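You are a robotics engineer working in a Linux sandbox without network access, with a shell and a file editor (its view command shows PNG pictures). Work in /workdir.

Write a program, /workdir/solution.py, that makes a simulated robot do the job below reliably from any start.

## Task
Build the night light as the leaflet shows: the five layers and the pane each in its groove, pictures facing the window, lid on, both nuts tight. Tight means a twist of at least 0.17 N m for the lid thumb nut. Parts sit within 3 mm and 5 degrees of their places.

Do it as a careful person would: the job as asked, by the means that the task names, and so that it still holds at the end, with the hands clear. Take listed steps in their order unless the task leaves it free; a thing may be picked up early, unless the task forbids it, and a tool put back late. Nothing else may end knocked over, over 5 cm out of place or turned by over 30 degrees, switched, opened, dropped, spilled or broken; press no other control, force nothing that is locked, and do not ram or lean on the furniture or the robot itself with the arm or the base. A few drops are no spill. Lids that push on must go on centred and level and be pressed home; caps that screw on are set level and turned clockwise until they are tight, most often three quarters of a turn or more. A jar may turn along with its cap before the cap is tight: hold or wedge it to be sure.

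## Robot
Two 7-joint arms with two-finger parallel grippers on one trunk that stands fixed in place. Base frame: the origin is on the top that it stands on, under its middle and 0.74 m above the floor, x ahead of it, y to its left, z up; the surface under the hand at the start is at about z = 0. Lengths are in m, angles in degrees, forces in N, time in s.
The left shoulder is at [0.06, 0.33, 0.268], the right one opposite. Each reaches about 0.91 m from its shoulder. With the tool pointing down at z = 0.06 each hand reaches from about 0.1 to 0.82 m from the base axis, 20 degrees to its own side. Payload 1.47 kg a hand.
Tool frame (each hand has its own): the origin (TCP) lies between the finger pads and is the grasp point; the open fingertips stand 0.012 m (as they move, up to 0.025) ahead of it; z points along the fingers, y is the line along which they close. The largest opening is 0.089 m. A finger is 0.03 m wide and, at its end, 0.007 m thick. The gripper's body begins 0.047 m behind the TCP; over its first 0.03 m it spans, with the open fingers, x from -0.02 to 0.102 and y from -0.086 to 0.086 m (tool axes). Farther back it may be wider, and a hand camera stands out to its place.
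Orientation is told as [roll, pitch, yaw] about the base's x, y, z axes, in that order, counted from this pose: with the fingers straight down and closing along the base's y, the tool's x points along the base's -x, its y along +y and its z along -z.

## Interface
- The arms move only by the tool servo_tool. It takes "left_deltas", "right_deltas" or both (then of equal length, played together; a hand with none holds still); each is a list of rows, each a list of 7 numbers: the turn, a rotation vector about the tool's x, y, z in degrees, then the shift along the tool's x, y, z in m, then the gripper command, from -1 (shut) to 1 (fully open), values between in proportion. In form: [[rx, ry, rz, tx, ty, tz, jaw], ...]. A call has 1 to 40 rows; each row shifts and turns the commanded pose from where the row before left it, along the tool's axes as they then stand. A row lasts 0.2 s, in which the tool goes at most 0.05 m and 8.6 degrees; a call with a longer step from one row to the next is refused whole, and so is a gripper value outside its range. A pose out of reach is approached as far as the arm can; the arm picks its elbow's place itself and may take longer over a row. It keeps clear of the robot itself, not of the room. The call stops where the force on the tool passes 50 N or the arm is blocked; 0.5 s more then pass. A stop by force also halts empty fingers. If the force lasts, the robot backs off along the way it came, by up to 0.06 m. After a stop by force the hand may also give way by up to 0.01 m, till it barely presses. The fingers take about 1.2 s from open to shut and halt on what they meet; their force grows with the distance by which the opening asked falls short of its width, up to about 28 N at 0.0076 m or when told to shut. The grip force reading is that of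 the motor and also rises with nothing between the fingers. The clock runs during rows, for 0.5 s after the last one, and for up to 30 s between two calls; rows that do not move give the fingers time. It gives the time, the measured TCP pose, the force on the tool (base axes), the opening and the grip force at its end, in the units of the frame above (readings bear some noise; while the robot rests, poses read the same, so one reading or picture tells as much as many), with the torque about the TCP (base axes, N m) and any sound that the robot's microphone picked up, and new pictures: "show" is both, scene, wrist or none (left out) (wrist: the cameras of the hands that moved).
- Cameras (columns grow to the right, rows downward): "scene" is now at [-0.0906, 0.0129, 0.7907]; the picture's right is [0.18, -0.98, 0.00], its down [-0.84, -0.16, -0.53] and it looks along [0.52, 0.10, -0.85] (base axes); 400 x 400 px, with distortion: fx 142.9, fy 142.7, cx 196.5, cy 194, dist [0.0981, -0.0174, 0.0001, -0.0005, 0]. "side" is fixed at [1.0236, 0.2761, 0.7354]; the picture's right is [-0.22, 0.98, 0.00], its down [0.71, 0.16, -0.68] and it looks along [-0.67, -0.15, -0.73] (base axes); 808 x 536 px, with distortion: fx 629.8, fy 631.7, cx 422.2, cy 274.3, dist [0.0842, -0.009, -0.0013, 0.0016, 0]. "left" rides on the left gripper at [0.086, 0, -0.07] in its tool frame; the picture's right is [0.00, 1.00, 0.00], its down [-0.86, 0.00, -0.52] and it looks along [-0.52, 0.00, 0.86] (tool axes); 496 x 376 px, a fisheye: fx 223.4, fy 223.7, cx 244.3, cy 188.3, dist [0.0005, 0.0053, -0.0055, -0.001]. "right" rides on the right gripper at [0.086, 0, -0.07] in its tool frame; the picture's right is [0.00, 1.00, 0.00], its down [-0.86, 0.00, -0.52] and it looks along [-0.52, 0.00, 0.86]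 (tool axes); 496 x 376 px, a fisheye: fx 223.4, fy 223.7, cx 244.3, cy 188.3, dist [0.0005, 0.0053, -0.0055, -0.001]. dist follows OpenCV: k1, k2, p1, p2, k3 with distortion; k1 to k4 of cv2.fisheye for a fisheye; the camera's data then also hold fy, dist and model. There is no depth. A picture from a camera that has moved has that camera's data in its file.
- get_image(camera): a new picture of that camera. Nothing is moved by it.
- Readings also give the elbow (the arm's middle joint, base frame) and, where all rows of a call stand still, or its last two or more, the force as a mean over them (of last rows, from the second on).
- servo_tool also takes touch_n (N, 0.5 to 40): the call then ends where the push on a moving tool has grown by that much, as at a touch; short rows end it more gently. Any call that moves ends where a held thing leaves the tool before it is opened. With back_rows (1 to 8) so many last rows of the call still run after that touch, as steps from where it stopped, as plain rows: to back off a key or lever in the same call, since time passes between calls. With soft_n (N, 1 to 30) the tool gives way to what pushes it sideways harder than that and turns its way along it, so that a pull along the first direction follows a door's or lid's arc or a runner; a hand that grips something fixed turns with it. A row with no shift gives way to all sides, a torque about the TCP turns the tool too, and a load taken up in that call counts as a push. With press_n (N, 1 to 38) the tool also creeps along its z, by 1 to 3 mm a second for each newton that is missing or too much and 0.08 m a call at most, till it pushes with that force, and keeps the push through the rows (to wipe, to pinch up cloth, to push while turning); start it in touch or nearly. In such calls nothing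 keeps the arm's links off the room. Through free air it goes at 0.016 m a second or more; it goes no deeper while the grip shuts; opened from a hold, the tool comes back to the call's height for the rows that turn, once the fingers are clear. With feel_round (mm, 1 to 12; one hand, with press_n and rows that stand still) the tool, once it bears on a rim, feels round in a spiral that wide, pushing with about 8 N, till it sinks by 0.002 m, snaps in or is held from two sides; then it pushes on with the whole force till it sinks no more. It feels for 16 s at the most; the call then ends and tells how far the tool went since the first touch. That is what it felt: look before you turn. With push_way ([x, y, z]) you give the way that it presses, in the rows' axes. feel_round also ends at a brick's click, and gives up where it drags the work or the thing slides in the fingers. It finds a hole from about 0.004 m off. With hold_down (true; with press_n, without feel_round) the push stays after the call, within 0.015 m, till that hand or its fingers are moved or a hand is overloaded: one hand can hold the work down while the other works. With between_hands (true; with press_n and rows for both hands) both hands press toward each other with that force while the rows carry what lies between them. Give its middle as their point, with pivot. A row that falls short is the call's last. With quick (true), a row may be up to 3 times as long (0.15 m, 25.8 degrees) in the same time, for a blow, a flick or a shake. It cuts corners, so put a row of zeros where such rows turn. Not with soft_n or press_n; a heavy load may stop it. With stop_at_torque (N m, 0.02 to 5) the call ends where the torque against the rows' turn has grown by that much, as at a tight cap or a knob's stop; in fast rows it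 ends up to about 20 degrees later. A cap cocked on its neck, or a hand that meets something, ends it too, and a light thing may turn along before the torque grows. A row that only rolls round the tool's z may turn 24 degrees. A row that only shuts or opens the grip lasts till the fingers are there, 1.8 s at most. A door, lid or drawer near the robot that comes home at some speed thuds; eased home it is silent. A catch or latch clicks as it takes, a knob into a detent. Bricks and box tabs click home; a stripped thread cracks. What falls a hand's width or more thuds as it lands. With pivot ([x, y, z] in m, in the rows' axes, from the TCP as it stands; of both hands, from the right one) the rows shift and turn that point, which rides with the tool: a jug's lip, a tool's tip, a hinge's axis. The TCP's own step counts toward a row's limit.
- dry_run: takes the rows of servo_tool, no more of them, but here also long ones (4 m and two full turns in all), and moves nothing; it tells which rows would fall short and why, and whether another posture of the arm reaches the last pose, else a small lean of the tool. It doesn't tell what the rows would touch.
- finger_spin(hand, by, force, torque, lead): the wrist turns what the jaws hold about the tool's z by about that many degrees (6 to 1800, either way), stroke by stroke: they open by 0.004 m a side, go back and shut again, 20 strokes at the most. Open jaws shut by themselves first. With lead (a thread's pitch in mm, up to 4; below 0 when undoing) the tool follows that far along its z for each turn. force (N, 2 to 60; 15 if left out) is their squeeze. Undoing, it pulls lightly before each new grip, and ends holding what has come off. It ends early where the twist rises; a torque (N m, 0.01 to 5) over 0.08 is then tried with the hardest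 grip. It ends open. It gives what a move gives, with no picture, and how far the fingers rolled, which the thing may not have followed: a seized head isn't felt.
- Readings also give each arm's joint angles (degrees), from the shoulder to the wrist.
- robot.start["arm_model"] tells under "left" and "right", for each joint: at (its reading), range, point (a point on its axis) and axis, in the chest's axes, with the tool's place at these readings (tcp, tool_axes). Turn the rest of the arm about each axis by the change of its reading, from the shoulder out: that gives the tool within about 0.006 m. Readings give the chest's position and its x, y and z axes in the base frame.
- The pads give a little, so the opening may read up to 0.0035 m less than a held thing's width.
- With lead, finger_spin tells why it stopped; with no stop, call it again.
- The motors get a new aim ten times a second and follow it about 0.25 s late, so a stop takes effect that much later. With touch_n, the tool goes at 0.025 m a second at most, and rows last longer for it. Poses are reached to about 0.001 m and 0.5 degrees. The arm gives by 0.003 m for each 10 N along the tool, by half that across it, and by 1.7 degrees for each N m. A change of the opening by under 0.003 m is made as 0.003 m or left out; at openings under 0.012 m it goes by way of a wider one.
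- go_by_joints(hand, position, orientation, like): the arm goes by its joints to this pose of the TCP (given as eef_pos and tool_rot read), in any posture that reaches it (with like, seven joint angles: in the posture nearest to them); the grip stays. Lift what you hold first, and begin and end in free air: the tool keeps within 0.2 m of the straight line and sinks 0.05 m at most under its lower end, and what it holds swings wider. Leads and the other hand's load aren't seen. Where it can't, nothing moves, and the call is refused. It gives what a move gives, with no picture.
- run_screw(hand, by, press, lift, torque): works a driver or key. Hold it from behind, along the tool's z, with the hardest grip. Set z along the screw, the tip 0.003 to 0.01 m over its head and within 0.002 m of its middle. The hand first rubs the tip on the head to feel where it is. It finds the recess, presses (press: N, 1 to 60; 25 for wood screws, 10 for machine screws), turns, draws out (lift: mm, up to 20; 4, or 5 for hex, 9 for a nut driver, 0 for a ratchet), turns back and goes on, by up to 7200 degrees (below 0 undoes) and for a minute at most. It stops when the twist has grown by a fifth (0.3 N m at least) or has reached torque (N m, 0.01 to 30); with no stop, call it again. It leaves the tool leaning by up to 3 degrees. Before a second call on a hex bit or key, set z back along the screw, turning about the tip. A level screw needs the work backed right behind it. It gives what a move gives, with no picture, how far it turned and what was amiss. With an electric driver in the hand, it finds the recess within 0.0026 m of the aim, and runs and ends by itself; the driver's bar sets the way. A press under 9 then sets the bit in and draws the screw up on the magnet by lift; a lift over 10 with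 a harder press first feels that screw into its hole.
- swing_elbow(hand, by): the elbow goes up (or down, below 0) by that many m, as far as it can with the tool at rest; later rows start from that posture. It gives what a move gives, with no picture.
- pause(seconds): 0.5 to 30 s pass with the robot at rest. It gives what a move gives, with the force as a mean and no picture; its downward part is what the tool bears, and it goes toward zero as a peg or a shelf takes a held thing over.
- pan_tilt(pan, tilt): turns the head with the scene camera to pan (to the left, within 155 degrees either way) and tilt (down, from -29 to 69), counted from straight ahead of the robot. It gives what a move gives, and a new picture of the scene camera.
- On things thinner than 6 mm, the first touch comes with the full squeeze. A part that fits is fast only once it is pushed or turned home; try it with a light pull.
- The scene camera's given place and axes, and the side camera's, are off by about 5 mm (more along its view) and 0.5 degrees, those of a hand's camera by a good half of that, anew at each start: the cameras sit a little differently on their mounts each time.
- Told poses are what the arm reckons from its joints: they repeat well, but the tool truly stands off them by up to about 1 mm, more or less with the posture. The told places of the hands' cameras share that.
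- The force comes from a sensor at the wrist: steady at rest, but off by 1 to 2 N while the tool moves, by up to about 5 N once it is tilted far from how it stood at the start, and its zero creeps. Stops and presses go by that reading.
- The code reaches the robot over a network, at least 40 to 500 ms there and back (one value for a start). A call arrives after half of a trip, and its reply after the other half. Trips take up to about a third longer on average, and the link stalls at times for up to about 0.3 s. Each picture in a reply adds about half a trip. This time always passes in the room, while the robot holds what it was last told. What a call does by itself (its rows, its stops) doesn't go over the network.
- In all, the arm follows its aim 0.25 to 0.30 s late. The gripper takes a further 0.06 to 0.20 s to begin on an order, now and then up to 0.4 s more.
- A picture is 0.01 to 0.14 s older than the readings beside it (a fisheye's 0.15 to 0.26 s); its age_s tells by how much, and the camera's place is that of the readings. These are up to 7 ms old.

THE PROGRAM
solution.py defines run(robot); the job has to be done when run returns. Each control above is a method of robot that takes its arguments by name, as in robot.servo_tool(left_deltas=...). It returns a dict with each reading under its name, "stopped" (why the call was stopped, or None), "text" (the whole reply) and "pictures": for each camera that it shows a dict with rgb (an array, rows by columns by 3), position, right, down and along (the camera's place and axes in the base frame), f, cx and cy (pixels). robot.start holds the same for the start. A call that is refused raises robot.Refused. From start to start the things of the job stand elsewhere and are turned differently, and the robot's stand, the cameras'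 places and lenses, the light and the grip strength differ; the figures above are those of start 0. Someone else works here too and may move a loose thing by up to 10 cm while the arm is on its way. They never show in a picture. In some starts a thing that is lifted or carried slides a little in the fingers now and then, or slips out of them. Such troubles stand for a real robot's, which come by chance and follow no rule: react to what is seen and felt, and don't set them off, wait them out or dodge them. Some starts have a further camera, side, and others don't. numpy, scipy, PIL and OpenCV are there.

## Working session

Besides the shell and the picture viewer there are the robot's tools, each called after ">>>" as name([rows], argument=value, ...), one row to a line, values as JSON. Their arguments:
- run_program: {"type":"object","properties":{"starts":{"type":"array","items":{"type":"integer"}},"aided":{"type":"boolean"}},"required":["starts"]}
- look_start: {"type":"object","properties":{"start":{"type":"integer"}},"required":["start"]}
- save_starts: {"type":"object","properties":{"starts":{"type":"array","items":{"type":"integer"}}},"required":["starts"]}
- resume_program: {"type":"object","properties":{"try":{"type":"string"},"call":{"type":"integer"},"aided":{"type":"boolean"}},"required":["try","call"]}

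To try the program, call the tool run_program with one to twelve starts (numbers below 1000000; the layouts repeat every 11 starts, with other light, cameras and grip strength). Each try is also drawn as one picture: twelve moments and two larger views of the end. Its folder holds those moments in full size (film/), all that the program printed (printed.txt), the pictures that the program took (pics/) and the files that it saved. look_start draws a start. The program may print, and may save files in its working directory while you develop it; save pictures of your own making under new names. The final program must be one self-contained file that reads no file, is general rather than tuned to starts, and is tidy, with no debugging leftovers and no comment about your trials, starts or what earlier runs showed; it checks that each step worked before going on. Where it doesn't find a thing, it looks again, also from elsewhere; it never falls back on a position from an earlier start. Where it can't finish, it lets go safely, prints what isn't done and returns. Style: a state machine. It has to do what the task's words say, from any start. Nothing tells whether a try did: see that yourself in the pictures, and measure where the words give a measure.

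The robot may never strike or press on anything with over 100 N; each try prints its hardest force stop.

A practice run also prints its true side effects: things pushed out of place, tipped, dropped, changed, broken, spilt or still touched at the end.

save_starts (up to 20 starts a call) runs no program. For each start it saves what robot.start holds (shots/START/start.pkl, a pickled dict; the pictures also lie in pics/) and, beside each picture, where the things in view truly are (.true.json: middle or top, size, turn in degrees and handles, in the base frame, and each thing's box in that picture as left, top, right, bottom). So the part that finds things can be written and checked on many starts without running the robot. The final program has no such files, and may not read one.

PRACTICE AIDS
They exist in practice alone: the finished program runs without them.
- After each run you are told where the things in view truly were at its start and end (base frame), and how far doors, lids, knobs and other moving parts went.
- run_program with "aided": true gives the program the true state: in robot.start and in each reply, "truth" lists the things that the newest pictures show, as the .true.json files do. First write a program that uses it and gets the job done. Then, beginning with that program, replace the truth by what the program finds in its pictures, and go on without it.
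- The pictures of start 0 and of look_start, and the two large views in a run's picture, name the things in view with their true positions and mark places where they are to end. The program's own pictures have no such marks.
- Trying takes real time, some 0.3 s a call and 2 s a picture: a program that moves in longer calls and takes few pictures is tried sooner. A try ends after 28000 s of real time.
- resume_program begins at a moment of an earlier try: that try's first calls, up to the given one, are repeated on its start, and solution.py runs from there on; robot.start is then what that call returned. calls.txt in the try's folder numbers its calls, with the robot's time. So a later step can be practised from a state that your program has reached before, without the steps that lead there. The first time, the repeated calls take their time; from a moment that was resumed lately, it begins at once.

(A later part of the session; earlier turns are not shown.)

>>> run_program(starts=[145,146,147,148,149,150,151,152,153,154,155,156])

```text
start 145: the program ran to its end; ended at 750 s after 391 calls; force stops 0; side effects: none; picture: runs/080_start145/film.png
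truly, at the start (base frame, m): night light case middle [0.456, 0.124, 0.066], turned 165.0 degrees; sky layer middle [0.67, 0.134, 0.054], turned -180.0 degrees; mountain layer middle [0.67, 0.02, 0.054], turned -180.0 degrees; forest layer middle [0.67, 0.21, 0.054], turned -180.0 degrees; cottage layer middle [0.67, 0.058, 0.054], turned -180.0 degrees; meadow layer middle [0.67, 0.172, 0.054], turned -180.0 degrees; night light pane middle [0.67, 0.096, 0.054], turned -180.0 degrees; lamp lid middle [0.166, 0.101, 0.03], turned 169.0 degrees; lid thumb nut middle [0.226, 0.201, 0.013], turned 79.0 degrees; lid thumb nut middle [0.148, 0.217, 0.013], turned 79.0 degrees; night light leaflet middle [0.355, -0.159, 0.133], turned 167.0 degrees; lamp lid board middle [0.175, 0.145, 0.008], turned 169.0 degrees; layer rack middle [0.67, 0.115, 0.008], turned -180.0 degrees
truly, at the end (base frame, m): night light case middle [0.455, 0.122, 0.066], turned 163.0 degrees; sky layer middle [0.444, 0.087, 0.062], turned 163.0 degrees; mountain layer middle [0.449, 0.101, 0.062], turned 163.0 degrees; forest layer middle [0.452, 0.115, 0.062], turned 163.0 degrees; cottage layer middle [0.457, 0.129, 0.062], turned 163.0 degrees; meadow layer middle [0.462, 0.143, 0.062], turned 163.0 degrees; night light pane middle [0.467, 0.158, 0.062], turned 163.0 degrees; lamp lid middle [0.455, 0.122, 0.126], turned -17.0 degrees; lid thumb nut middle [0.533, 0.099, 0.127], turned -132.0 degrees; lid thumb nut middle [0.377, 0.146, 0.127], turned 44.0 degrees; night light leaflet middle [0.355, -0.159, 0.133], turned 167.0 degrees

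start 146: the program ran to its end; ended at 826 s after 466 calls; force stops 0; side effects: none; picture: runs/080_start146/film.png
truly, at the start (base frame, m): night light case middle [0.462, 0.128, 0.066], turned -162.0 degrees; sky layer middle [0.67, 0.138, 0.054], turned -179.0 degrees; mountain layer middle [0.672, 0.024, 0.054], turned -179.0 degrees; forest layer middle [0.668, 0.214, 0.054], turned -179.0 degrees; cottage layer middle [0.671, 0.062, 0.054], turned -179.0 degrees; meadow layer middle [0.669, 0.176, 0.054], turned -179.0 degrees; night light pane middle [0.671, 0.1, 0.054], turned -179.0 degrees; lamp lid middle [0.24, 0.124, 0.03], turned -174.0 degrees; lid thumb nut middle [0.268, 0.238, 0.013], turned 96.0 degrees; lid thumb nut middle [0.189, 0.229, 0.013], turned 96.0 degrees; night light leaflet middle [0.422, -0.156, 0.133], turned -175.0 degrees; lamp lid board middle [0.235, 0.169, 0.008], turned -174.0 degrees; layer rack middle [0.67, 0.119, 0.008], turned -179.0 degrees
truly, at the end (base frame, m): night light case middle [0.463, 0.127, 0.066], turned -162.0 degrees; sky layer middle [0.474, 0.091, 0.062], turned -162.0 degrees; mountain layer middle [0.47, 0.105, 0.062], turned -162.0 degrees; forest layer middle [0.465, 0.119, 0.062], turned -162.0 degrees; cottage layer middle [0.462, 0.135, 0.062], turned -162.0 degrees; meadow layer middle [0.457, 0.149, 0.062], turned -162.0 degrees; night light pane middle [0.453, 0.163, 0.062], turned -162.0 degrees; lamp lid middle [0.464, 0.127, 0.126], turned 18.0 degrees; lid thumb nut middle [0.54, 0.151, 0.127], turned -78.0 degrees; lid thumb nut middle [0.386, 0.102, 0.127], turned 98.0 degrees; night light leaflet middle [0.422, -0.156, 0.133], turned -175.0 degrees
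sky layer, PICK: it slipped out of the fingers

start 147: the program ran to its end; ended at 717 s after 372 calls; force stops 0; side effects: none; picture: runs/080_start147/film.png
truly, at the start (base frame, m): night light case middle [0.453, 0.132, 0.066], turned 150.0 degrees; sky layer middle [0.67, 0.134, 0.054], turned -180.0 degrees; mountain layer middle [0.67, 0.02, 0.054], turned -180.0 degrees; forest layer middle [0.67, 0.21, 0.054], turned -180.0 degrees; cottage layer middle [0.67, 0.058, 0.054], turned -180.0 degrees; meadow layer middle [0.67, 0.172, 0.054], turned -180.0 degrees; night light pane middle [0.67, 0.096, 0.054], turned -180.0 degrees; lamp lid middle [0.206, 0.102, 0.03], turned -171.0 degrees; lid thumb nut middle [0.228, 0.217, 0.013], turned 99.0 degrees; lid thumb nut middle [0.149, 0.204, 0.013], turned 99.0 degrees; night light leaflet middle [0.423, -0.164, 0.133], turned -179.0 degrees; lamp lid board middle [0.199, 0.147, 0.008], turned -171.0 degrees
truly, at the end (base frame, m): night light case middle [0.453, 0.132, 0.066], turned 150.0 degrees; sky layer middle [0.434, 0.1, 0.062], turned 150.0 degrees; mountain layer middle [0.441, 0.113, 0.062], turned 150.0 degrees; forest layer middle [0.448, 0.126, 0.062], turned 150.0 degrees; cottage layer middle [0.456, 0.139, 0.062], turned 150.0 degrees; meadow layer middle [0.464, 0.152, 0.062], turned 150.0 degrees; night light pane middle [0.472, 0.164, 0.062], turned 150.0 degrees; lamp lid middle [0.453, 0.133, 0.126], turned -30.0 degrees; lid thumb nut middle [0.383, 0.173, 0.127], turned 56.0 degrees; lid thumb nut middle [0.523, 0.091, 0.127], turned -124.0 degrees; night light leaflet middle [0.423, -0.164, 0.133], turned -179.0 degrees

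start 148: the program ran to its end; ended at 912 s after 426 calls; force stops 0; side effects: none; picture: runs/080_start148/film.png
truly, at the start (base frame, m): night light case middle [0.449, 0.146, 0.066], turned -167.0 degrees; sky layer middle [0.67, 0.134, 0.054], turned 180.0 degrees; mountain layer middle [0.67, 0.02, 0.054], turned -180.0 degrees; forest layer middle [0.67, 0.21, 0.054], turned 180.0 degrees; cottage layer middle [0.67, 0.058, 0.054], turned 180.0 degrees; meadow layer middle [0.67, 0.172, 0.054], turned 180.0 degrees; night light pane middle [0.67, 0.096, 0.054], turned 180.0 degrees; lamp lid middle [0.18, 0.067, 0.03], turned 171.0 degrees; lid thumb nut middle [0.237, 0.17, 0.013], turned 81.0 degrees; lid thumb nut middle [0.157, 0.182, 0.013], turned 81.0 degrees; night light leaflet middle [0.495, -0.162, 0.133], turned 171.0 degrees; lamp lid board middle [0.187, 0.112, 0.008], turned 171.0 degrees; layer rack middle [0.67, 0.115, 0.008], turned 180.0 degrees
truly, at the end (base frame, m): night light case middle [0.448, 0.145, 0.066], turned -167.0 degrees; sky layer middle [0.456, 0.108, 0.062], turned -167.0 degrees; mountain layer middle [0.453, 0.124, 0.062], turned -167.0 degrees; forest layer middle [0.45, 0.137, 0.062], turned -167.0 degrees; cottage layer middle [0.446, 0.152, 0.062], turned -167.0 degrees; meadow layer middle [0.443, 0.168, 0.062], turned -167.0 degrees; night light pane middle [0.439, 0.181, 0.062], turned -167.0 degrees; lamp lid middle [0.449, 0.146, 0.126], turned 14.0 degrees; lid thumb nut middle [0.527, 0.164, 0.127], turned -102.0 degrees; lid thumb nut middle [0.37, 0.127, 0.127], turned 81.0 degrees; night light leaflet middle [0.495, -0.162, 0.133], turned 171.0 degrees
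pane, PICK: it slipped out of the fingers
second nut, PICK: it isn't where it was

start 149: the program ran to its end; ended at 750 s after 383 calls; force stops 0; side effects: none; picture: runs/080_start149/film.png
truly, at the start (base frame, m): night light case middle [0.457, 0.167, 0.066], turned 176.0 degrees; sky layer middle [0.67, 0.134, 0.054], turned 180.0 degrees; mountain layer middle [0.67, 0.02, 0.054], turned -180.0 degrees; forest layer middle [0.67, 0.21, 0.054], turned 180.0 degrees; cottage layer middle [0.67, 0.058, 0.054], turned 180.0 degrees; meadow layer middle [0.67, 0.172, 0.054], turned 180.0 degrees; night light pane middle [0.67, 0.096, 0.054], turned 180.0 degrees; lamp lid middle [0.229, 0.093, 0.03], turned -165.0 degrees; lid thumb nut middle [0.24, 0.209, 0.013], turned 105.0 degrees; lid thumb nut middle [0.162, 0.189, 0.013], turned 105.0 degrees; night light leaflet middle [0.404, -0.161, 0.133], turned 180.0 degrees; lamp lid board middle [0.218, 0.136, 0.008], turned -165.0 degrees
truly, at the end (base frame, m): night light case middle [0.458, 0.167, 0.066], turned 172.0 degrees; sky layer middle [0.453, 0.13, 0.062], turned 172.0 degrees; mountain layer middle [0.455, 0.145, 0.062], turned 172.0 degrees; forest layer middle [0.458, 0.16, 0.062], turned 172.0 degrees; cottage layer middle [0.46, 0.174, 0.062], turned 172.0 degrees; meadow layer middle [0.461, 0.189, 0.062], turned 172.0 degrees; night light pane middle [0.462, 0.204, 0.062], turned 172.0 degrees; lamp lid middle [0.457, 0.167, 0.126], turned -8.0 degrees; lid thumb nut middle [0.538, 0.156, 0.127], turned -89.0 degrees; lid thumb nut middle [0.377, 0.178, 0.127], turned 75.0 degrees; night light leaflet middle [0.404, -0.161, 0.133], turned 180.0 degrees

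start 150: the program ran to its end; ended at 718 s after 389 calls; force stops 0; side effects: none; picture: runs/080_start150/film.png
truly, at the start (base frame, m): night light case middle [0.435, 0.118, 0.066], turned 178.0 degrees; sky layer middle [0.67, 0.134, 0.054], turned 180.0 degrees; mountain layer middle [0.67, 0.02, 0.054], turned -180.0 degrees; forest layer middle [0.67, 0.21, 0.054], turned 180.0 degrees; cottage layer middle [0.67, 0.058, 0.054], turned 180.0 degrees; meadow layer middle [0.67, 0.172, 0.054], turned 180.0 degrees; night light pane middle [0.67, 0.096, 0.054], turned 180.0 degrees; lamp lid middle [0.182, 0.103, 0.03], turned 166.0 degrees; lid thumb nut middle [0.247, 0.201, 0.013], turned 76.0 degrees; lid thumb nut middle [0.169, 0.219, 0.013], turned 76.0 degrees; night light leaflet middle [0.405, -0.154, 0.133], turned -179.0 degrees; lamp lid board middle [0.193, 0.147, 0.008], turned 166.0 degrees
truly, at the end (base frame, m): night light case middle [0.436, 0.116, 0.066], turned 176.0 degrees; sky layer middle [0.434, 0.078, 0.062], turned 176.0 degrees; mountain layer middle [0.434, 0.094, 0.062], turned 176.0 degrees; forest layer middle [0.436, 0.108, 0.062], turned 176.0 degrees; cottage layer middle [0.438, 0.123, 0.062], turned 176.0 degrees; meadow layer middle [0.438, 0.138, 0.062], turned 176.0 degrees; night light pane middle [0.439, 0.153, 0.062], turned 176.0 degrees; lamp lid middle [0.436, 0.116, 0.126], turned -4.0 degrees; lid thumb nut middle [0.517, 0.111, 0.127], turned -129.0 degrees; lid thumb nut middle [0.355, 0.121, 0.127], turned 52.0 degrees; night light leaflet middle [0.405, -0.154, 0.133], turned -179.0 degrees

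start 151: the program ran to its end; ended at 1082 s after 610 calls; force stops 0; side effects: none; picture: runs/080_start151/film.png
truly, at the start (base frame, m): night light case middle [0.446, 0.155, 0.066], turned -167.0 degrees; sky layer middle [0.652, 0.13, 0.054], turned -176.0 degrees; mountain layer middle [0.661, 0.017, 0.054], turned -176.0 degrees; forest layer middle [0.646, 0.206, 0.054], turned -176.0 degrees; cottage layer middle [0.658, 0.055, 0.054], turned -176.0 degrees; meadow layer middle [0.649, 0.168, 0.054], turned -176.0 degrees; night light pane middle [0.655, 0.093, 0.054], turned -176.0 degrees; lamp lid middle [0.192, 0.085, 0.03], turned 168.0 degrees; lid thumb nut middle [0.255, 0.184, 0.013], turned 78.0 degrees; lid thumb nut middle [0.177, 0.201, 0.013], turned 78.0 degrees; night light leaflet middle [0.381, -0.151, 0.133], turned -179.0 degrees; lamp lid board middle [0.202, 0.129, 0.008], turned 168.0 degrees
truly, at the end (base frame, m): night light case middle [0.446, 0.155, 0.066], turned -167.0 degrees; sky layer middle [0.454, 0.119, 0.062], turned -167.0 degrees; mountain layer middle [0.451, 0.134, 0.062], turned -167.0 degrees; forest layer middle [0.448, 0.148, 0.062], turned -167.0 degrees; cottage layer middle [0.444, 0.163, 0.062], turned -167.0 degrees; meadow layer middle [0.651, 0.176, 0.018], turned -174.0 degrees; night light pane middle [0.437, 0.192, 0.062], turned -167.0 degrees; lamp lid middle [0.192, 0.085, 0.03], turned 168.0 degrees; lid thumb nut middle [0.255, 0.184, 0.013], turned 78.0 degrees; lid thumb nut middle [0.177, 0.201, 0.013], turned 78.0 degrees; night light leaflet middle [0.381, -0.151, 0.133], turned -179.0 degrees
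meadow layer, PICK: it slipped out of the fingers
Other plates are in the way of the fallen meadow layer, so they go in first.
meadow layer, RIGHT: it slipped out of the fingers
meadow layer, RIGHT: it slipped out of the fingers
meadow layer, RIGHT: it slipped out of the fingers
meadow layer, RIGHT: it slipped out of the fingers
meadow layer, RIGHT: it slipped out of the fingers
meadow layer, PICK: the fingers didn't get hold of it
meadow layer, RIGHT: it slipped out of the fingers
Not done: meadow layer, lid, first nut, second nut

start 152: the program ran to its end; ended at 870 s after 547 calls; force stops 0; side effects: none; picture: runs/080_start152/film.png
truly, at the start (base frame, m): night light case middle [0.451, 0.111, 0.066], turned 155.0 degrees; sky layer middle [0.67, 0.134, 0.054], turned -180.0 degrees; mountain layer middle [0.67, 0.02, 0.054], turned -180.0 degrees; forest layer middle [0.67, 0.21, 0.054], turned -180.0 degrees; cottage layer middle [0.67, 0.058, 0.054], turned -180.0 degrees; meadow layer middle [0.67, 0.172, 0.054], turned -180.0 degrees; night light pane middle [0.67, 0.096, 0.054], turned -180.0 degrees; lamp lid middle [0.183, 0.108, 0.03], turned 173.0 degrees; lid thumb nut middle [0.237, 0.212, 0.013], turned 83.0 degrees; lid thumb nut middle [0.158, 0.222, 0.013], turned 83.0 degrees; night light leaflet middle [0.307, -0.126, 0.133], turned 178.0 degrees; lamp lid board middle [0.189, 0.152, 0.008], turned 173.0 degrees
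truly, at the end (base frame, m): night light case middle [0.451, 0.11, 0.066], turned 154.0 degrees; sky layer middle [0.435, 0.076, 0.062], turned 154.0 degrees; mountain layer middle [0.441, 0.09, 0.062], turned 154.0 degrees; forest layer middle [0.448, 0.103, 0.062], turned 155.0 degrees; cottage layer middle [0.454, 0.117, 0.062], turned 155.0 degrees; meadow layer middle [0.461, 0.131, 0.062], turned 154.0 degrees; night light pane middle [0.468, 0.144, 0.062], turned 155.0 degrees; lamp lid middle [0.452, 0.111, 0.126], turned -26.0 degrees; lid thumb nut middle [0.524, 0.075, 0.127], turned -143.0 degrees; lid thumb nut middle [0.126, 0.182, 0.013], turned 82.0 degrees; night light leaflet middle [0.307, -0.126, 0.133], turned 178.0 degrees
first nut, PICK: it isn't where it was
second nut, PICK: the fingers met something on their way down
second nut, PICK: the fingers met something on their way down
second nut, PICK: the fingers met something on their way down
second nut, PICK: the fingers met something on their way down
second nut, PICK: the fingers met something on their way down
second nut, PICK: the fingers met something on their way down
second nut, PICK: the fingers met something on their way down
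second nut, PICK: the fingers met something on their way down
second nut, PICK: the fingers met something on their way down
Not done: second nut

start 153: the program ran to its end; ended at 837 s after 398 calls; force stops 0; side effects: none; picture: runs/080_start153/film.png
truly, at the start (base frame, m): night light case middle [0.432, 0.175, 0.066], turned -179.0 degrees; sky layer middle [0.67, 0.134, 0.054], turned -180.0 degrees; mountain layer middle [0.67, 0.02, 0.054], turned -180.0 degrees; forest layer middle [0.67, 0.21, 0.054], turned -180.0 degrees; cottage layer middle [0.67, 0.058, 0.054], turned -180.0 degrees; meadow layer middle [0.67, 0.172, 0.054], turned -180.0 degrees; night light pane middle [0.67, 0.096, 0.054], turned -180.0 degrees; lamp lid middle [0.185, 0.081, 0.03], turned 168.0 degrees; lid thumb nut middle [0.247, 0.18, 0.013], turned 78.0 degrees; lid thumb nut middle [0.169, 0.197, 0.013], turned 78.0 degrees; night light leaflet middle [0.495, -0.138, 0.133], turned 173.0 degrees; lamp lid board middle [0.195, 0.125, 0.008], turned 168.0 degrees; layer rack middle [0.67, 0.115, 0.008], turned -180.0 degrees
truly, at the end (base frame, m): night light case middle [0.433, 0.175, 0.066], turned -180.0 degrees; sky layer middle [0.432, 0.138, 0.062], turned -180.0 degrees; mountain layer middle [0.433, 0.153, 0.062], turned -180.0 degrees; forest layer middle [0.433, 0.168, 0.062], turned -180.0 degrees; cottage layer middle [0.433, 0.183, 0.062], turned -180.0 degrees; meadow layer middle [0.432, 0.197, 0.062], turned -180.0 degrees; night light pane middle [0.432, 0.213, 0.062], turned -180.0 degrees; lamp lid middle [0.432, 0.176, 0.126], turned 0.0 degrees; lid thumb nut middle [0.352, 0.175, 0.127], turned 61.0 degrees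; lid thumb nut middle [0.514, 0.175, 0.127], turned -127.0 degrees; night light leaflet middle [0.495, -0.138, 0.133], turned 173.0 degrees
sky layer, PICK: it slipped out of the fingers

start 154: the program ran to its end; ended at 769 s after 384 calls; force stops 0; side effects: none; picture: runs/080_start154/film.png
truly, at the start (base frame, m): night light case middle [0.457, 0.146, 0.066], turned 177.0 degrees; sky layer middle [0.67, 0.134, 0.054], turned -180.0 degrees; mountain layer middle [0.67, 0.02, 0.054], turned -180.0 degrees; forest layer middle [0.67, 0.21, 0.054], turned -180.0 degrees; cottage layer middle [0.67, 0.058, 0.054], turned -180.0 degrees; meadow layer middle [0.67, 0.172, 0.054], turned -180.0 degrees; night light pane middle [0.67, 0.096, 0.054], turned -180.0 degrees; lamp lid middle [0.184, 0.079, 0.03], turned 168.0 degrees; lid thumb nut middle [0.246, 0.178, 0.013], turned 78.0 degrees; lid thumb nut middle [0.168, 0.195, 0.013], turned 78.0 degrees; night light leaflet middle [0.458, -0.155, 0.133], turned 172.0 degrees; lamp lid board middle [0.193, 0.123, 0.008], turned 168.0 degrees; layer rack middle [0.67, 0.115, 0.008], turned -180.0 degrees
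truly, at the end (base frame, m): night light case middle [0.458, 0.145, 0.066], turned 176.0 degrees; sky layer middle [0.455, 0.107, 0.062], turned 176.0 degrees; mountain layer middle [0.456, 0.123, 0.062], turned 176.0 degrees; forest layer middle [0.458, 0.138, 0.062], turned 176.0 degrees; cottage layer middle [0.458, 0.152, 0.062], turned 176.0 degrees; meadow layer middle [0.46, 0.167, 0.062], turned 176.0 degrees; night light pane middle [0.461, 0.182, 0.062], turned 176.0 degrees; lamp lid middle [0.458, 0.145, 0.126], turned -4.0 degrees; lid thumb nut middle [0.538, 0.139, 0.127], turned -133.0 degrees; lid thumb nut middle [0.377, 0.15, 0.127], turned 49.0 degrees; night light leaflet middle [0.458, -0.155, 0.133], turned 172.0 degrees

start 155: the program ran to its end; ended at 707 s after 390 calls; force stops 0; side effects: none; picture: runs/080_start155/film.png
truly, at the start (base frame, m): night light case middle [0.439, 0.173, 0.066], turned -179.0 degrees; sky layer middle [0.665, 0.138, 0.054], turned -179.0 degrees; mountain layer middle [0.667, 0.024, 0.054], turned -179.0 degrees; forest layer middle [0.664, 0.214, 0.054], turned -179.0 degrees; cottage layer middle [0.666, 0.062, 0.054], turned -179.0 degrees; meadow layer middle [0.664, 0.176, 0.054], turned -179.0 degrees; night light pane middle [0.666, 0.1, 0.054], turned -179.0 degrees; lamp lid middle [0.222, 0.099, 0.03], turned -179.0 degrees; lid thumb nut middle [0.261, 0.209, 0.013], turned 91.0 degrees; lid thumb nut middle [0.181, 0.208, 0.013], turned 91.0 degrees; night light leaflet middle [0.32, -0.144, 0.133], turned 171.0 degrees; lamp lid board middle [0.221, 0.144, 0.008], turned -179.0 degrees
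truly, at the end (base frame, m): night light case middle [0.44, 0.183, 0.066], turned 172.0 degrees; sky layer middle [0.435, 0.146, 0.062], turned 172.0 degrees; mountain layer middle [0.436, 0.16, 0.062], turned 172.0 degrees; forest layer middle [0.438, 0.175, 0.062], turned 172.0 degrees; cottage layer middle [0.441, 0.191, 0.062], turned 172.0 degrees; meadow layer middle [0.442, 0.205, 0.062], turned 172.0 degrees; night light pane middle [0.446, 0.22, 0.062], turned 172.0 degrees; lamp lid middle [0.439, 0.183, 0.126], turned -8.0 degrees; lid thumb nut middle [0.36, 0.194, 0.127], turned 71.0 degrees; lid thumb nut middle [0.52, 0.171, 0.127], turned -114.0 degrees; night light leaflet middle [0.32, -0.144, 0.133], turned 171.0 degrees

start 156: the program ran to its end; ended at 845 s after 389 calls; force stops 0; side effects: none; picture: runs/080_start156/film.png
truly, at the start (base frame, m): night light case middle [0.456, 0.124, 0.066], turned 165.0 degrees; sky layer middle [0.67, 0.134, 0.054], turned -180.0 degrees; mountain layer middle [0.67, 0.02, 0.054], turned -180.0 degrees; forest layer middle [0.67, 0.21, 0.054], turned -180.0 degrees; cottage layer middle [0.67, 0.058, 0.054], turned -180.0 degrees; meadow layer middle [0.67, 0.172, 0.054], turned -180.0 degrees; night light pane middle [0.67, 0.096, 0.054], turned -180.0 degrees; lamp lid middle [0.166, 0.101, 0.03], turned 169.0 degrees; lid thumb nut middle [0.226, 0.201, 0.013], turned 79.0 degrees; lid thumb nut middle [0.148, 0.217, 0.013], turned 79.0 degrees; night light leaflet middle [0.355, -0.159, 0.133], turned 167.0 degrees; lamp lid board middle [0.175, 0.145, 0.008], turned 169.0 degrees
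truly, at the end (base frame, m): night light case middle [0.457, 0.123, 0.066], turned 164.0 degrees; sky layer middle [0.447, 0.087, 0.062], turned 164.0 degrees; mountain layer middle [0.45, 0.102, 0.062], turned 164.0 degrees; forest layer middle [0.454, 0.117, 0.062], turned 164.0 degrees; cottage layer middle [0.458, 0.131, 0.062], turned 164.0 degrees; meadow layer middle [0.463, 0.145, 0.062], turned 164.0 degrees; night light pane middle [0.467, 0.159, 0.062], turned 164.0 degrees; lamp lid middle [0.458, 0.123, 0.126], turned -16.0 degrees; lid thumb nut middle [0.535, 0.101, 0.127], turned -142.0 degrees; lid thumb nut middle [0.379, 0.145, 0.127], turned 36.0 degrees; night light leaflet middle [0.355, -0.159, 0.133], turned 167.0 degrees
forest layer, PICK: it slipped out of the fingers
```

```bash
cd /workdir && cat src/d_arm.py src/e_bench.py
```

```text
# ----------------------------------------------------------------------------------------- arms

FULL_OPENING, CAMERA_OFFSET = 0.0887, 0.086
FAST, GENTLE, SLOW = 0.04, 0.01, 0.003  # m in a row
ROW_TURN, MOST_ROWS = 7.5, 40
TOUCH = 3.5  # N
CLEAR_HEIGHT = 0.18
SHOULDER_ROOM = 0.2
LEFT_SHOULDER = np.array([0.06, 0.33])
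OTHER = {"left": "right", "right": "left"}
# Where each hand waits, well above the leaflet: its place, its yaw and the arm's usual joint angles.
PARKING = {"left": ((0.5, 0.42, 0.42), 180, (20, -10, -30, 100, -5, 90, 0)),
           "right": ((0.42, -0.33, 0.42), -90, (-20, -20, 20, 100, 5, 95, -90))}


class Trouble(Exception):
    """A step didn't work."""


class OutOfReach(Trouble):
    """This arm can't get there, or can't see it."""


class CaseLost(Trouble):
    """The case has to be looked for anew."""


class Missing(Trouble):
    """The part isn't in its place and has to be fetched again."""


class Hopeless(Trouble):
    """The job can't be finished."""


def overhead(place, yaw, height, beyond=0.0):
    """The tool pose at this height whose camera is above the place, or so far beyond it."""
    return down((*place[:2], height), yaw) @ shift(beyond - CAMERA_OFFSET)


def aloft(pose, height):
    """The pose at this height, moved out from the left shoulder if it is too near it."""
    away = pose[:2, 3] - LEFT_SHOULDER
    push = away * max(SHOULDER_ROOM / np.linalg.norm(away) - 1, 0)
    return shift(*push) @ at_height(pose, height)


class Arm:
    """One arm with its gripper and camera. `pose` is measured, `aim` is what was last commanded."""

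    def __init__(self, robot, side):
        self.robot, self.side = robot, side
        self.sign = 1 if side == "left" else -1
        self.middle_yaw = 140 if side == "left" else -120  # the wrist turns half round each way
        self.mount = None
        self.opening = FULL_OPENING
        self.load = None  # a box round what it holds, in the tool's frame
        self.read(robot.start)
        self.aim = self.pose

    def read(self, reply):
        self.pose = shift(*reply[self.side + "_eef_pos"])
        self.pose[:3, :3] = Rotation.from_euler("xyz", reply[self.side + "_tool_rot"], True).as_matrix()
        self.pose = self.pose @ TOOL_DOWN
        self.width = reply[self.side + "_grip_width"]
        self.twist = reply[self.side + "_torque"][2]
        self.contorted = abs(reply[self.side + "_joint angles"][0]) > 80  # its elbow then hangs low
        self.stopped = reply.get("stopped")

    @property
    def height(self):
        return self.pose[2, 3]

    def row(self, *step):
        return [*map(float, step or [0] * 6), float(np.clip(2 * self.opening / FULL_OPENING - 1, -1, 1))]

    def coordinates(self, pose):
        """Place, yaw, roll and pitch, with the yaw counted so that the wrist passes no stop."""
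        yaw, *tilt = Rotation.from_matrix((pose @ TOOL_DOWN)[:3, :3]).as_euler("ZXY", degrees=True)
        return np.r_[place_of(pose), self.middle_yaw + wrap(yaw - self.middle_yaw), tilt]

    def between(self, start, goal, fraction):
        values = (1 - fraction) * self.coordinates(start) + fraction * self.coordinates(goal)
        pose = shift(*values[:3])
        pose[:3, :3] = Rotation.from_euler("ZXY", values[3:], degrees=True).as_matrix()
        return pose @ TOOL_DOWN

    def rows(self, start, goal, step, turn_step=ROW_TURN):
        change = self.coordinates(goal) - self.coordinates(start)
        count = math.ceil(max(np.linalg.norm(change[:3]) / step, np.linalg.norm(change[3:]) / turn_step, 1))
        poses = [self.between(start, goal, k / count) for k in range(count + 1)]
        return [self.row(*rotation_between(a, b), *place_of(inverse(a) @ b))
                for a, b in zip(poses, poses[1:])]

    def reaches(self, goal, *further):
        """Whether the arm can travel to the goal and go on straight to the further poses."""
        poses = [self.aim, *self.route(goal), *further]
        rows = [row for a, b in zip(poses, poses[1:]) for row in self.rows(a, b, 0.1, 30)]
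        return "fall short" not in self.robot.dry_run(**{self.side + "_deltas": rows})["text"]

    def play(self, rows, **options):
        for first in range(0, len(rows), MOST_ROWS):
            part = rows[first:first + MOST_ROWS]
            self.read(self.robot.servo_tool(**{self.side + "_deltas": part}, **options))
            for row in part:
                self.aim = self.aim @ shift(*row[3:6]) @ turn(*row[:3])
            if self.stopped:
                self.aim = self.pose
                break
        if self.load is not None and (self.width < 0.001 or "left the tool" in (self.stopped or "")):
            self.load = None
            raise Trouble("it slipped out of the fingers")

    def move(self, goal, step=FAST):
        self.play(self.rows(self.aim, goal, step))
        if self.stopped:
            raise Trouble(f"the {self.side} hand met something")
        if distance(self.pose, goal) > 0.005 or angle(self.pose, goal) > 3:
            self.aim = self.pose
            raise OutOfReach(f"the {self.side} hand didn't get where it should")

    def route(self, goal, height=CLEAR_HEIGHT):
        """The poses on the way to the goal: up to this height at least, across, and down."""
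        up = [aloft(self.aim, height)] if self.aim[2, 3] < height - 0.002 else []
        across = [aloft(goal, max(height, goal[2, 3]))]
        return up + across + ([goal] if distance(across[0], goal) > 1e-4 else [])

    def travel(self, goal, height=CLEAR_HEIGHT, step=FAST):
        for pose in self.route(goal, height):
            self.move(pose, step)

    def park(self):
        """Goes up and aside. Going by the joints brings the arm back to its usual posture."""
        place, yaw, joints = PARKING[self.side]
        self.let_go()
        self.play(self.rows(self.aim, aloft(self.aim, place[2]), FAST))
        try:
            self.read(self.robot.go_by_joints(hand=self.side, position=list(place), orientation=[0, 0, yaw],
                                              like=list(joints)))
            self.aim = self.pose
        except self.robot.Refused:
            self.move(down(place, yaw))

    def feel_toward(self, goal, step=SLOW):
        """Goes toward the goal until it is there or has twice felt a touch at the same place.
        Tells whether it got there."""
        touched_at = None
        while True:
            self.play(self.rows(self.aim, goal, step), touch_n=TOUCH)
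            if not self.stopped:
                return distance(self.pose, goal) < 0.004
            if touched_at is not None and distance(touched_at, goal) - distance(self.pose, goal) < 0.001:
                return False
            touched_at = self.pose

    def ease_down(self, depth):
        """Goes down while giving way sideways, so that a slope can guide what it holds."""
        rows = self.rows(self.pose, shift(z=-depth) @ self.pose, 0.0005)
        self.play(rows + [self.row()] * 3, soft_n=1.5, touch_n=12)
        self.aim = self.pose

    def settle(self, goal, points, tolerance=0.0004):
        """Corrects the pose until these points, in the tool's frame, are above their goals.
        Between corrections a small shake frees the joints."""
        shake = []
        for _ in range(8):
            self.play(shake + self.rows(self.aim, goal, GENTLE) + [self.row()] * 2)
            self.aim = self.between(self.aim, self.pose, 0.6)
            if np.abs(apply(self.pose, points) - apply(goal, points))[:, :2].max() < tolerance:
                return
            shake = [self.row(0.5, 0.5, 0.5, 0, 0, -0.002), self.row(-0.5, -0.5, -0.5, 0, 0, 0.002)]

    def open(self, opening):
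        self.opening, self.load = opening, None
        self.play([self.row()])

    def let_go(self):
        """Lowers a load until it rests on something, and frees whatever is between the fingers."""
        if self.load is not None:
            self.load = None
            self.feel_toward(at_height(self.pose, fingertip(0.0)), 0.005)
        if self.opening < self.width - 0.001:
            self.open(min(self.width + 0.012, FULL_OPENING))

    def grasp(self, width, load):
        """Shuts the fingers and makes sure that they hold something of this width."""
        opening = self.opening
        self.open(0.0)
        if not max(width - 0.004, 0.0012) < self.width < width + 0.002:
            self.open(opening)
            raise Trouble("the fingers didn't get hold of it")
        self.load = load

    def spin(self, degrees, torque, lead):
        """Turns what is between the fingers. Tells whether the twist rose to this torque."""
        self.read(self.robot.finger_spin(hand=self.side, by=degrees, force=15, torque=torque, lead=lead))
        self.aim, self.opening = self.pose, self.width
        return "twist" in (self.stopped or "")

    def look(self):
        self.play([self.row()] * 2)
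        picture = self.robot.get_image(camera=self.side)["pictures"][self.side]
        mount = np.zeros(6) if self.mount is None else self.mount
        return View(picture, self.pose, gripper_boxes(self.pose, self.width), mount)


# ---------------------------------------------------------------------------------------- bench

LEAFLET_SIDE = Box(np.eye(4), (-1, -1, -1), (1, -0.01, 1))  # no part is looked for or fetched here
OVER_THE_WORK = (0.42, 0.15, 0.34)  # a hand comes in by this place, higher than the leaflet
# Where a hand looks round from: its place, and how far it is turned toward its own side.
VANTAGES = [(OVER_THE_WORK, 90), ((0.6, 0.13, 0.26), 180), ((0.3, 0.15, 0.3), 180),
            ((0.45, 0.28, 0.26), 0), ((0.3, 0.12, 0.24), 45)]
# Further views of the case that tell how a camera sits: its place over the case, and the turn.
MOUNT_VIEWS = [((0.05, 0.07, 0.22), 180), ((0.05, -0.07, 0.22), 180), ((0.03, 0.0, 0.28), 135),
               ((-0.05, 0.0, 0.22), 90), ((0.05, 0.0, 0.22), 90), ((-0.04, 0.0, 0.22), 0)]
SMALL_TURNS = np.arange(-30, 31, 2.0)
MOVED_BY = 0.12  # how far from where it was last seen a thing is looked for first


class Bench:
    """What all steps share: the arms, the pictures of the table and the pose of the case."""

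    def __init__(self, robot):
        self.arms = {side: Arm(robot, side) for side in PARKING}
        self.arm = None  # the one at work
        self.overviews = []
        self.close_view = None
        self.case = None
        self.racked = list(PLATES)
        self.lid_on = False
        self.plates_front = None  # a pose with +y toward where the plates' pictures face

    def use(self, side):
        """Makes room for this arm and has it ready, with its camera's mount measured."""
        arm = self.arms[side]
        if self.arm is not arm or arm.contorted:
            self.arms[OTHER[side]].park()
            arm.park()
            self.arm = arm
            arm.move(down(OVER_THE_WORK, arm.sign * 90))
        if arm.mount is None:
            self.measure_mount()
        return arm

    def look_round(self):
        """Yields new pictures of the table from one vantage after another."""
        self.overviews = []
        for place, yaw in VANTAGES:
            vantage = down(place, self.arm.sign * yaw)
            if self.arm.reaches(vantage):
                self.arm.travel(vantage)
                self.overviews.append(self.arm.look())
                yield self.overviews[-1]

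    def case_box(self, margin=0.005):
        x, y = CASE_LENGTH / 2 + margin, CASE_WIDTH / 2 + margin
        return Box(self.case, (-x, -y, -1), (x, y, CASE_HEIGHT + LAMP_TOP))

    def free_place(self):
        """A place on the table, to the left of the case, where a part can be set down for a moment."""
        return place_of(self.case) + (0, 0.17, 0)

    def sightings(self, thing, height, last_seen, yaws=HALF_TURN, hidden=()):
        """Yields poses that a thing may have: the last known one, those in the pictures at hand,
        then those in new pictures."""
        if last_seen is not None:
            yield last_seen
        at_hand = [view for view in (self.close_view, *self.overviews) if view is not None]
        for view in itertools.chain(at_hand, self.look_round()):
            middle = level((*view.tool[:2, 3], height))
            pose = thing.find(view.past(LEAFLET_SIDE, *hidden), middle, 0.27, yaws, strictness=0.6)
            if pose is not None:
                yield pose

    def close_in(self, thing, pose, viewpoint, yaws):
        """Takes the camera to its viewpoint for a thing that was seen at this pose, until the thing
        is found where it is expected. Returns its pose, or None."""
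        goal = viewpoint(pose)
        for _ in range(4):
            if goal is None or LEAFLET_SIDE.holds(place_of(pose)) or not self.arm.reaches(goal):
                break
            self.arm.travel(goal)
            view = self.arm.look()
            pose = thing.find(view, upright(pose), MOVED_BY, yaws)
            if pose is None:
                break
            goal = viewpoint(pose)
            if goal is not None and distance(goal, view.tool) < 0.008 and angle(goal, view.tool) < 3:
                self.close_view = view
                return pose
        return None

    def locate(self, thing, sightings, viewpoint, yaws=SMALL_TURNS):
        """The first of the sightings that a close look bears out."""
        for sighting in sightings:
            pose = self.close_in(thing, sighting, viewpoint, yaws)
            if pose is not None:
                return pose
        raise OutOfReach(f"the {self.arm.side} hand finds no {thing.name} within its reach")

    def case_top(self):
        """What shows of the case from above, and how high that thing's origin is."""
        return (LID, CASE_HEIGHT) if self.lid_on else (CASE, 0.0)

    def sight_case(self, view):
        """Updates the pose of the case from this picture. Tells whether it stood as expected."""
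        thing, height = self.case_top()
        if self.arm.load is not None:
            view = view.past(Box(view.tool, *self.arm.load))
        expected = at_height(self.case, height)
        pose = thing.refine([view], expected)
        if pose is None:
            pose = thing.find(view, expected, MOVED_BY, SMALL_TURNS)
        if pose is None:
            raise CaseLost("the case isn't where it was")
        self.case = at_height(pose, 0.0)
        return distance(pose, expected) < 0.005 and angle(pose, expected) < 3

    def locate_case(self):
        """Finds the case, and returns the pose of its top as the close view shows it."""
        thing, height = self.case_top()
        last_seen = None if self.case is None else at_height(self.case, height)
        seen = self.locate(thing, self.sightings(thing, height, last_seen),
                           lambda pose: overhead(place_of(pose), 180, 0.22, 0.04))
        seen = window_forward(self.close_view, seen) if self.case is None else turned_like(seen, self.case)
        self.case = at_height(seen, 0.0)
        return seen

    def measure_mount(self):
        """Measures how the camera truly sits on the hand, from several views of the case."""
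        arm = self.arm
        arm.open(FULL_OPENING)
        thing, height = self.case_top()
        seeds, views = [self.locate_case()], [self.close_view]
        for (x, y, z), yaw in MOUNT_VIEWS:
            vantage = overhead(place_of(self.case) + (x, y, 0), arm.sign * yaw, z)
            if arm.reaches(vantage):
                arm.travel(vantage)
                view = arm.look()
                seed = thing.find(view, seeds[0], 0.02, np.arange(-4, 5))
                if seed is not None:
                    seeds.append(seed)
                    views.append(view)
        if len(views) < 5:
            raise OutOfReach(f"the {arm.side} camera doesn't show the case from all sides")
        mount = np.zeros(6)
        pose, support = fit(views, thing.edges, thing.fine, at_height(self.case, height),
                            LEVEL_ONLY, (2, 2, 1.5), mount, seeds)
        if support < thing.least_support:
            raise OutOfReach(f"the {arm.side} camera's pictures of the case don't agree")
        arm.mount, self.case = mount, at_height(pose, 0.0)

    def clears_case(self, pose):
        """Whether the gripper and its camera stay off the case at this tool pose."""
        xs, ys = np.meshgrid(np.linspace(-0.03, 0.102, 12), np.linspace(-1, 1, 9))
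        body = np.dstack([xs, ys * np.where(xs < 0.04, 0.075, 0.035), np.full_like(xs, -0.047)])
        fingers = [(x, y, 0.02) for x in (-0.015, 0.015) for y in (-0.04, 0, 0.04)]
        return not self.case_box().holds(apply(pose, np.vstack([body.reshape(-1, 3), fingers]))).any()
```

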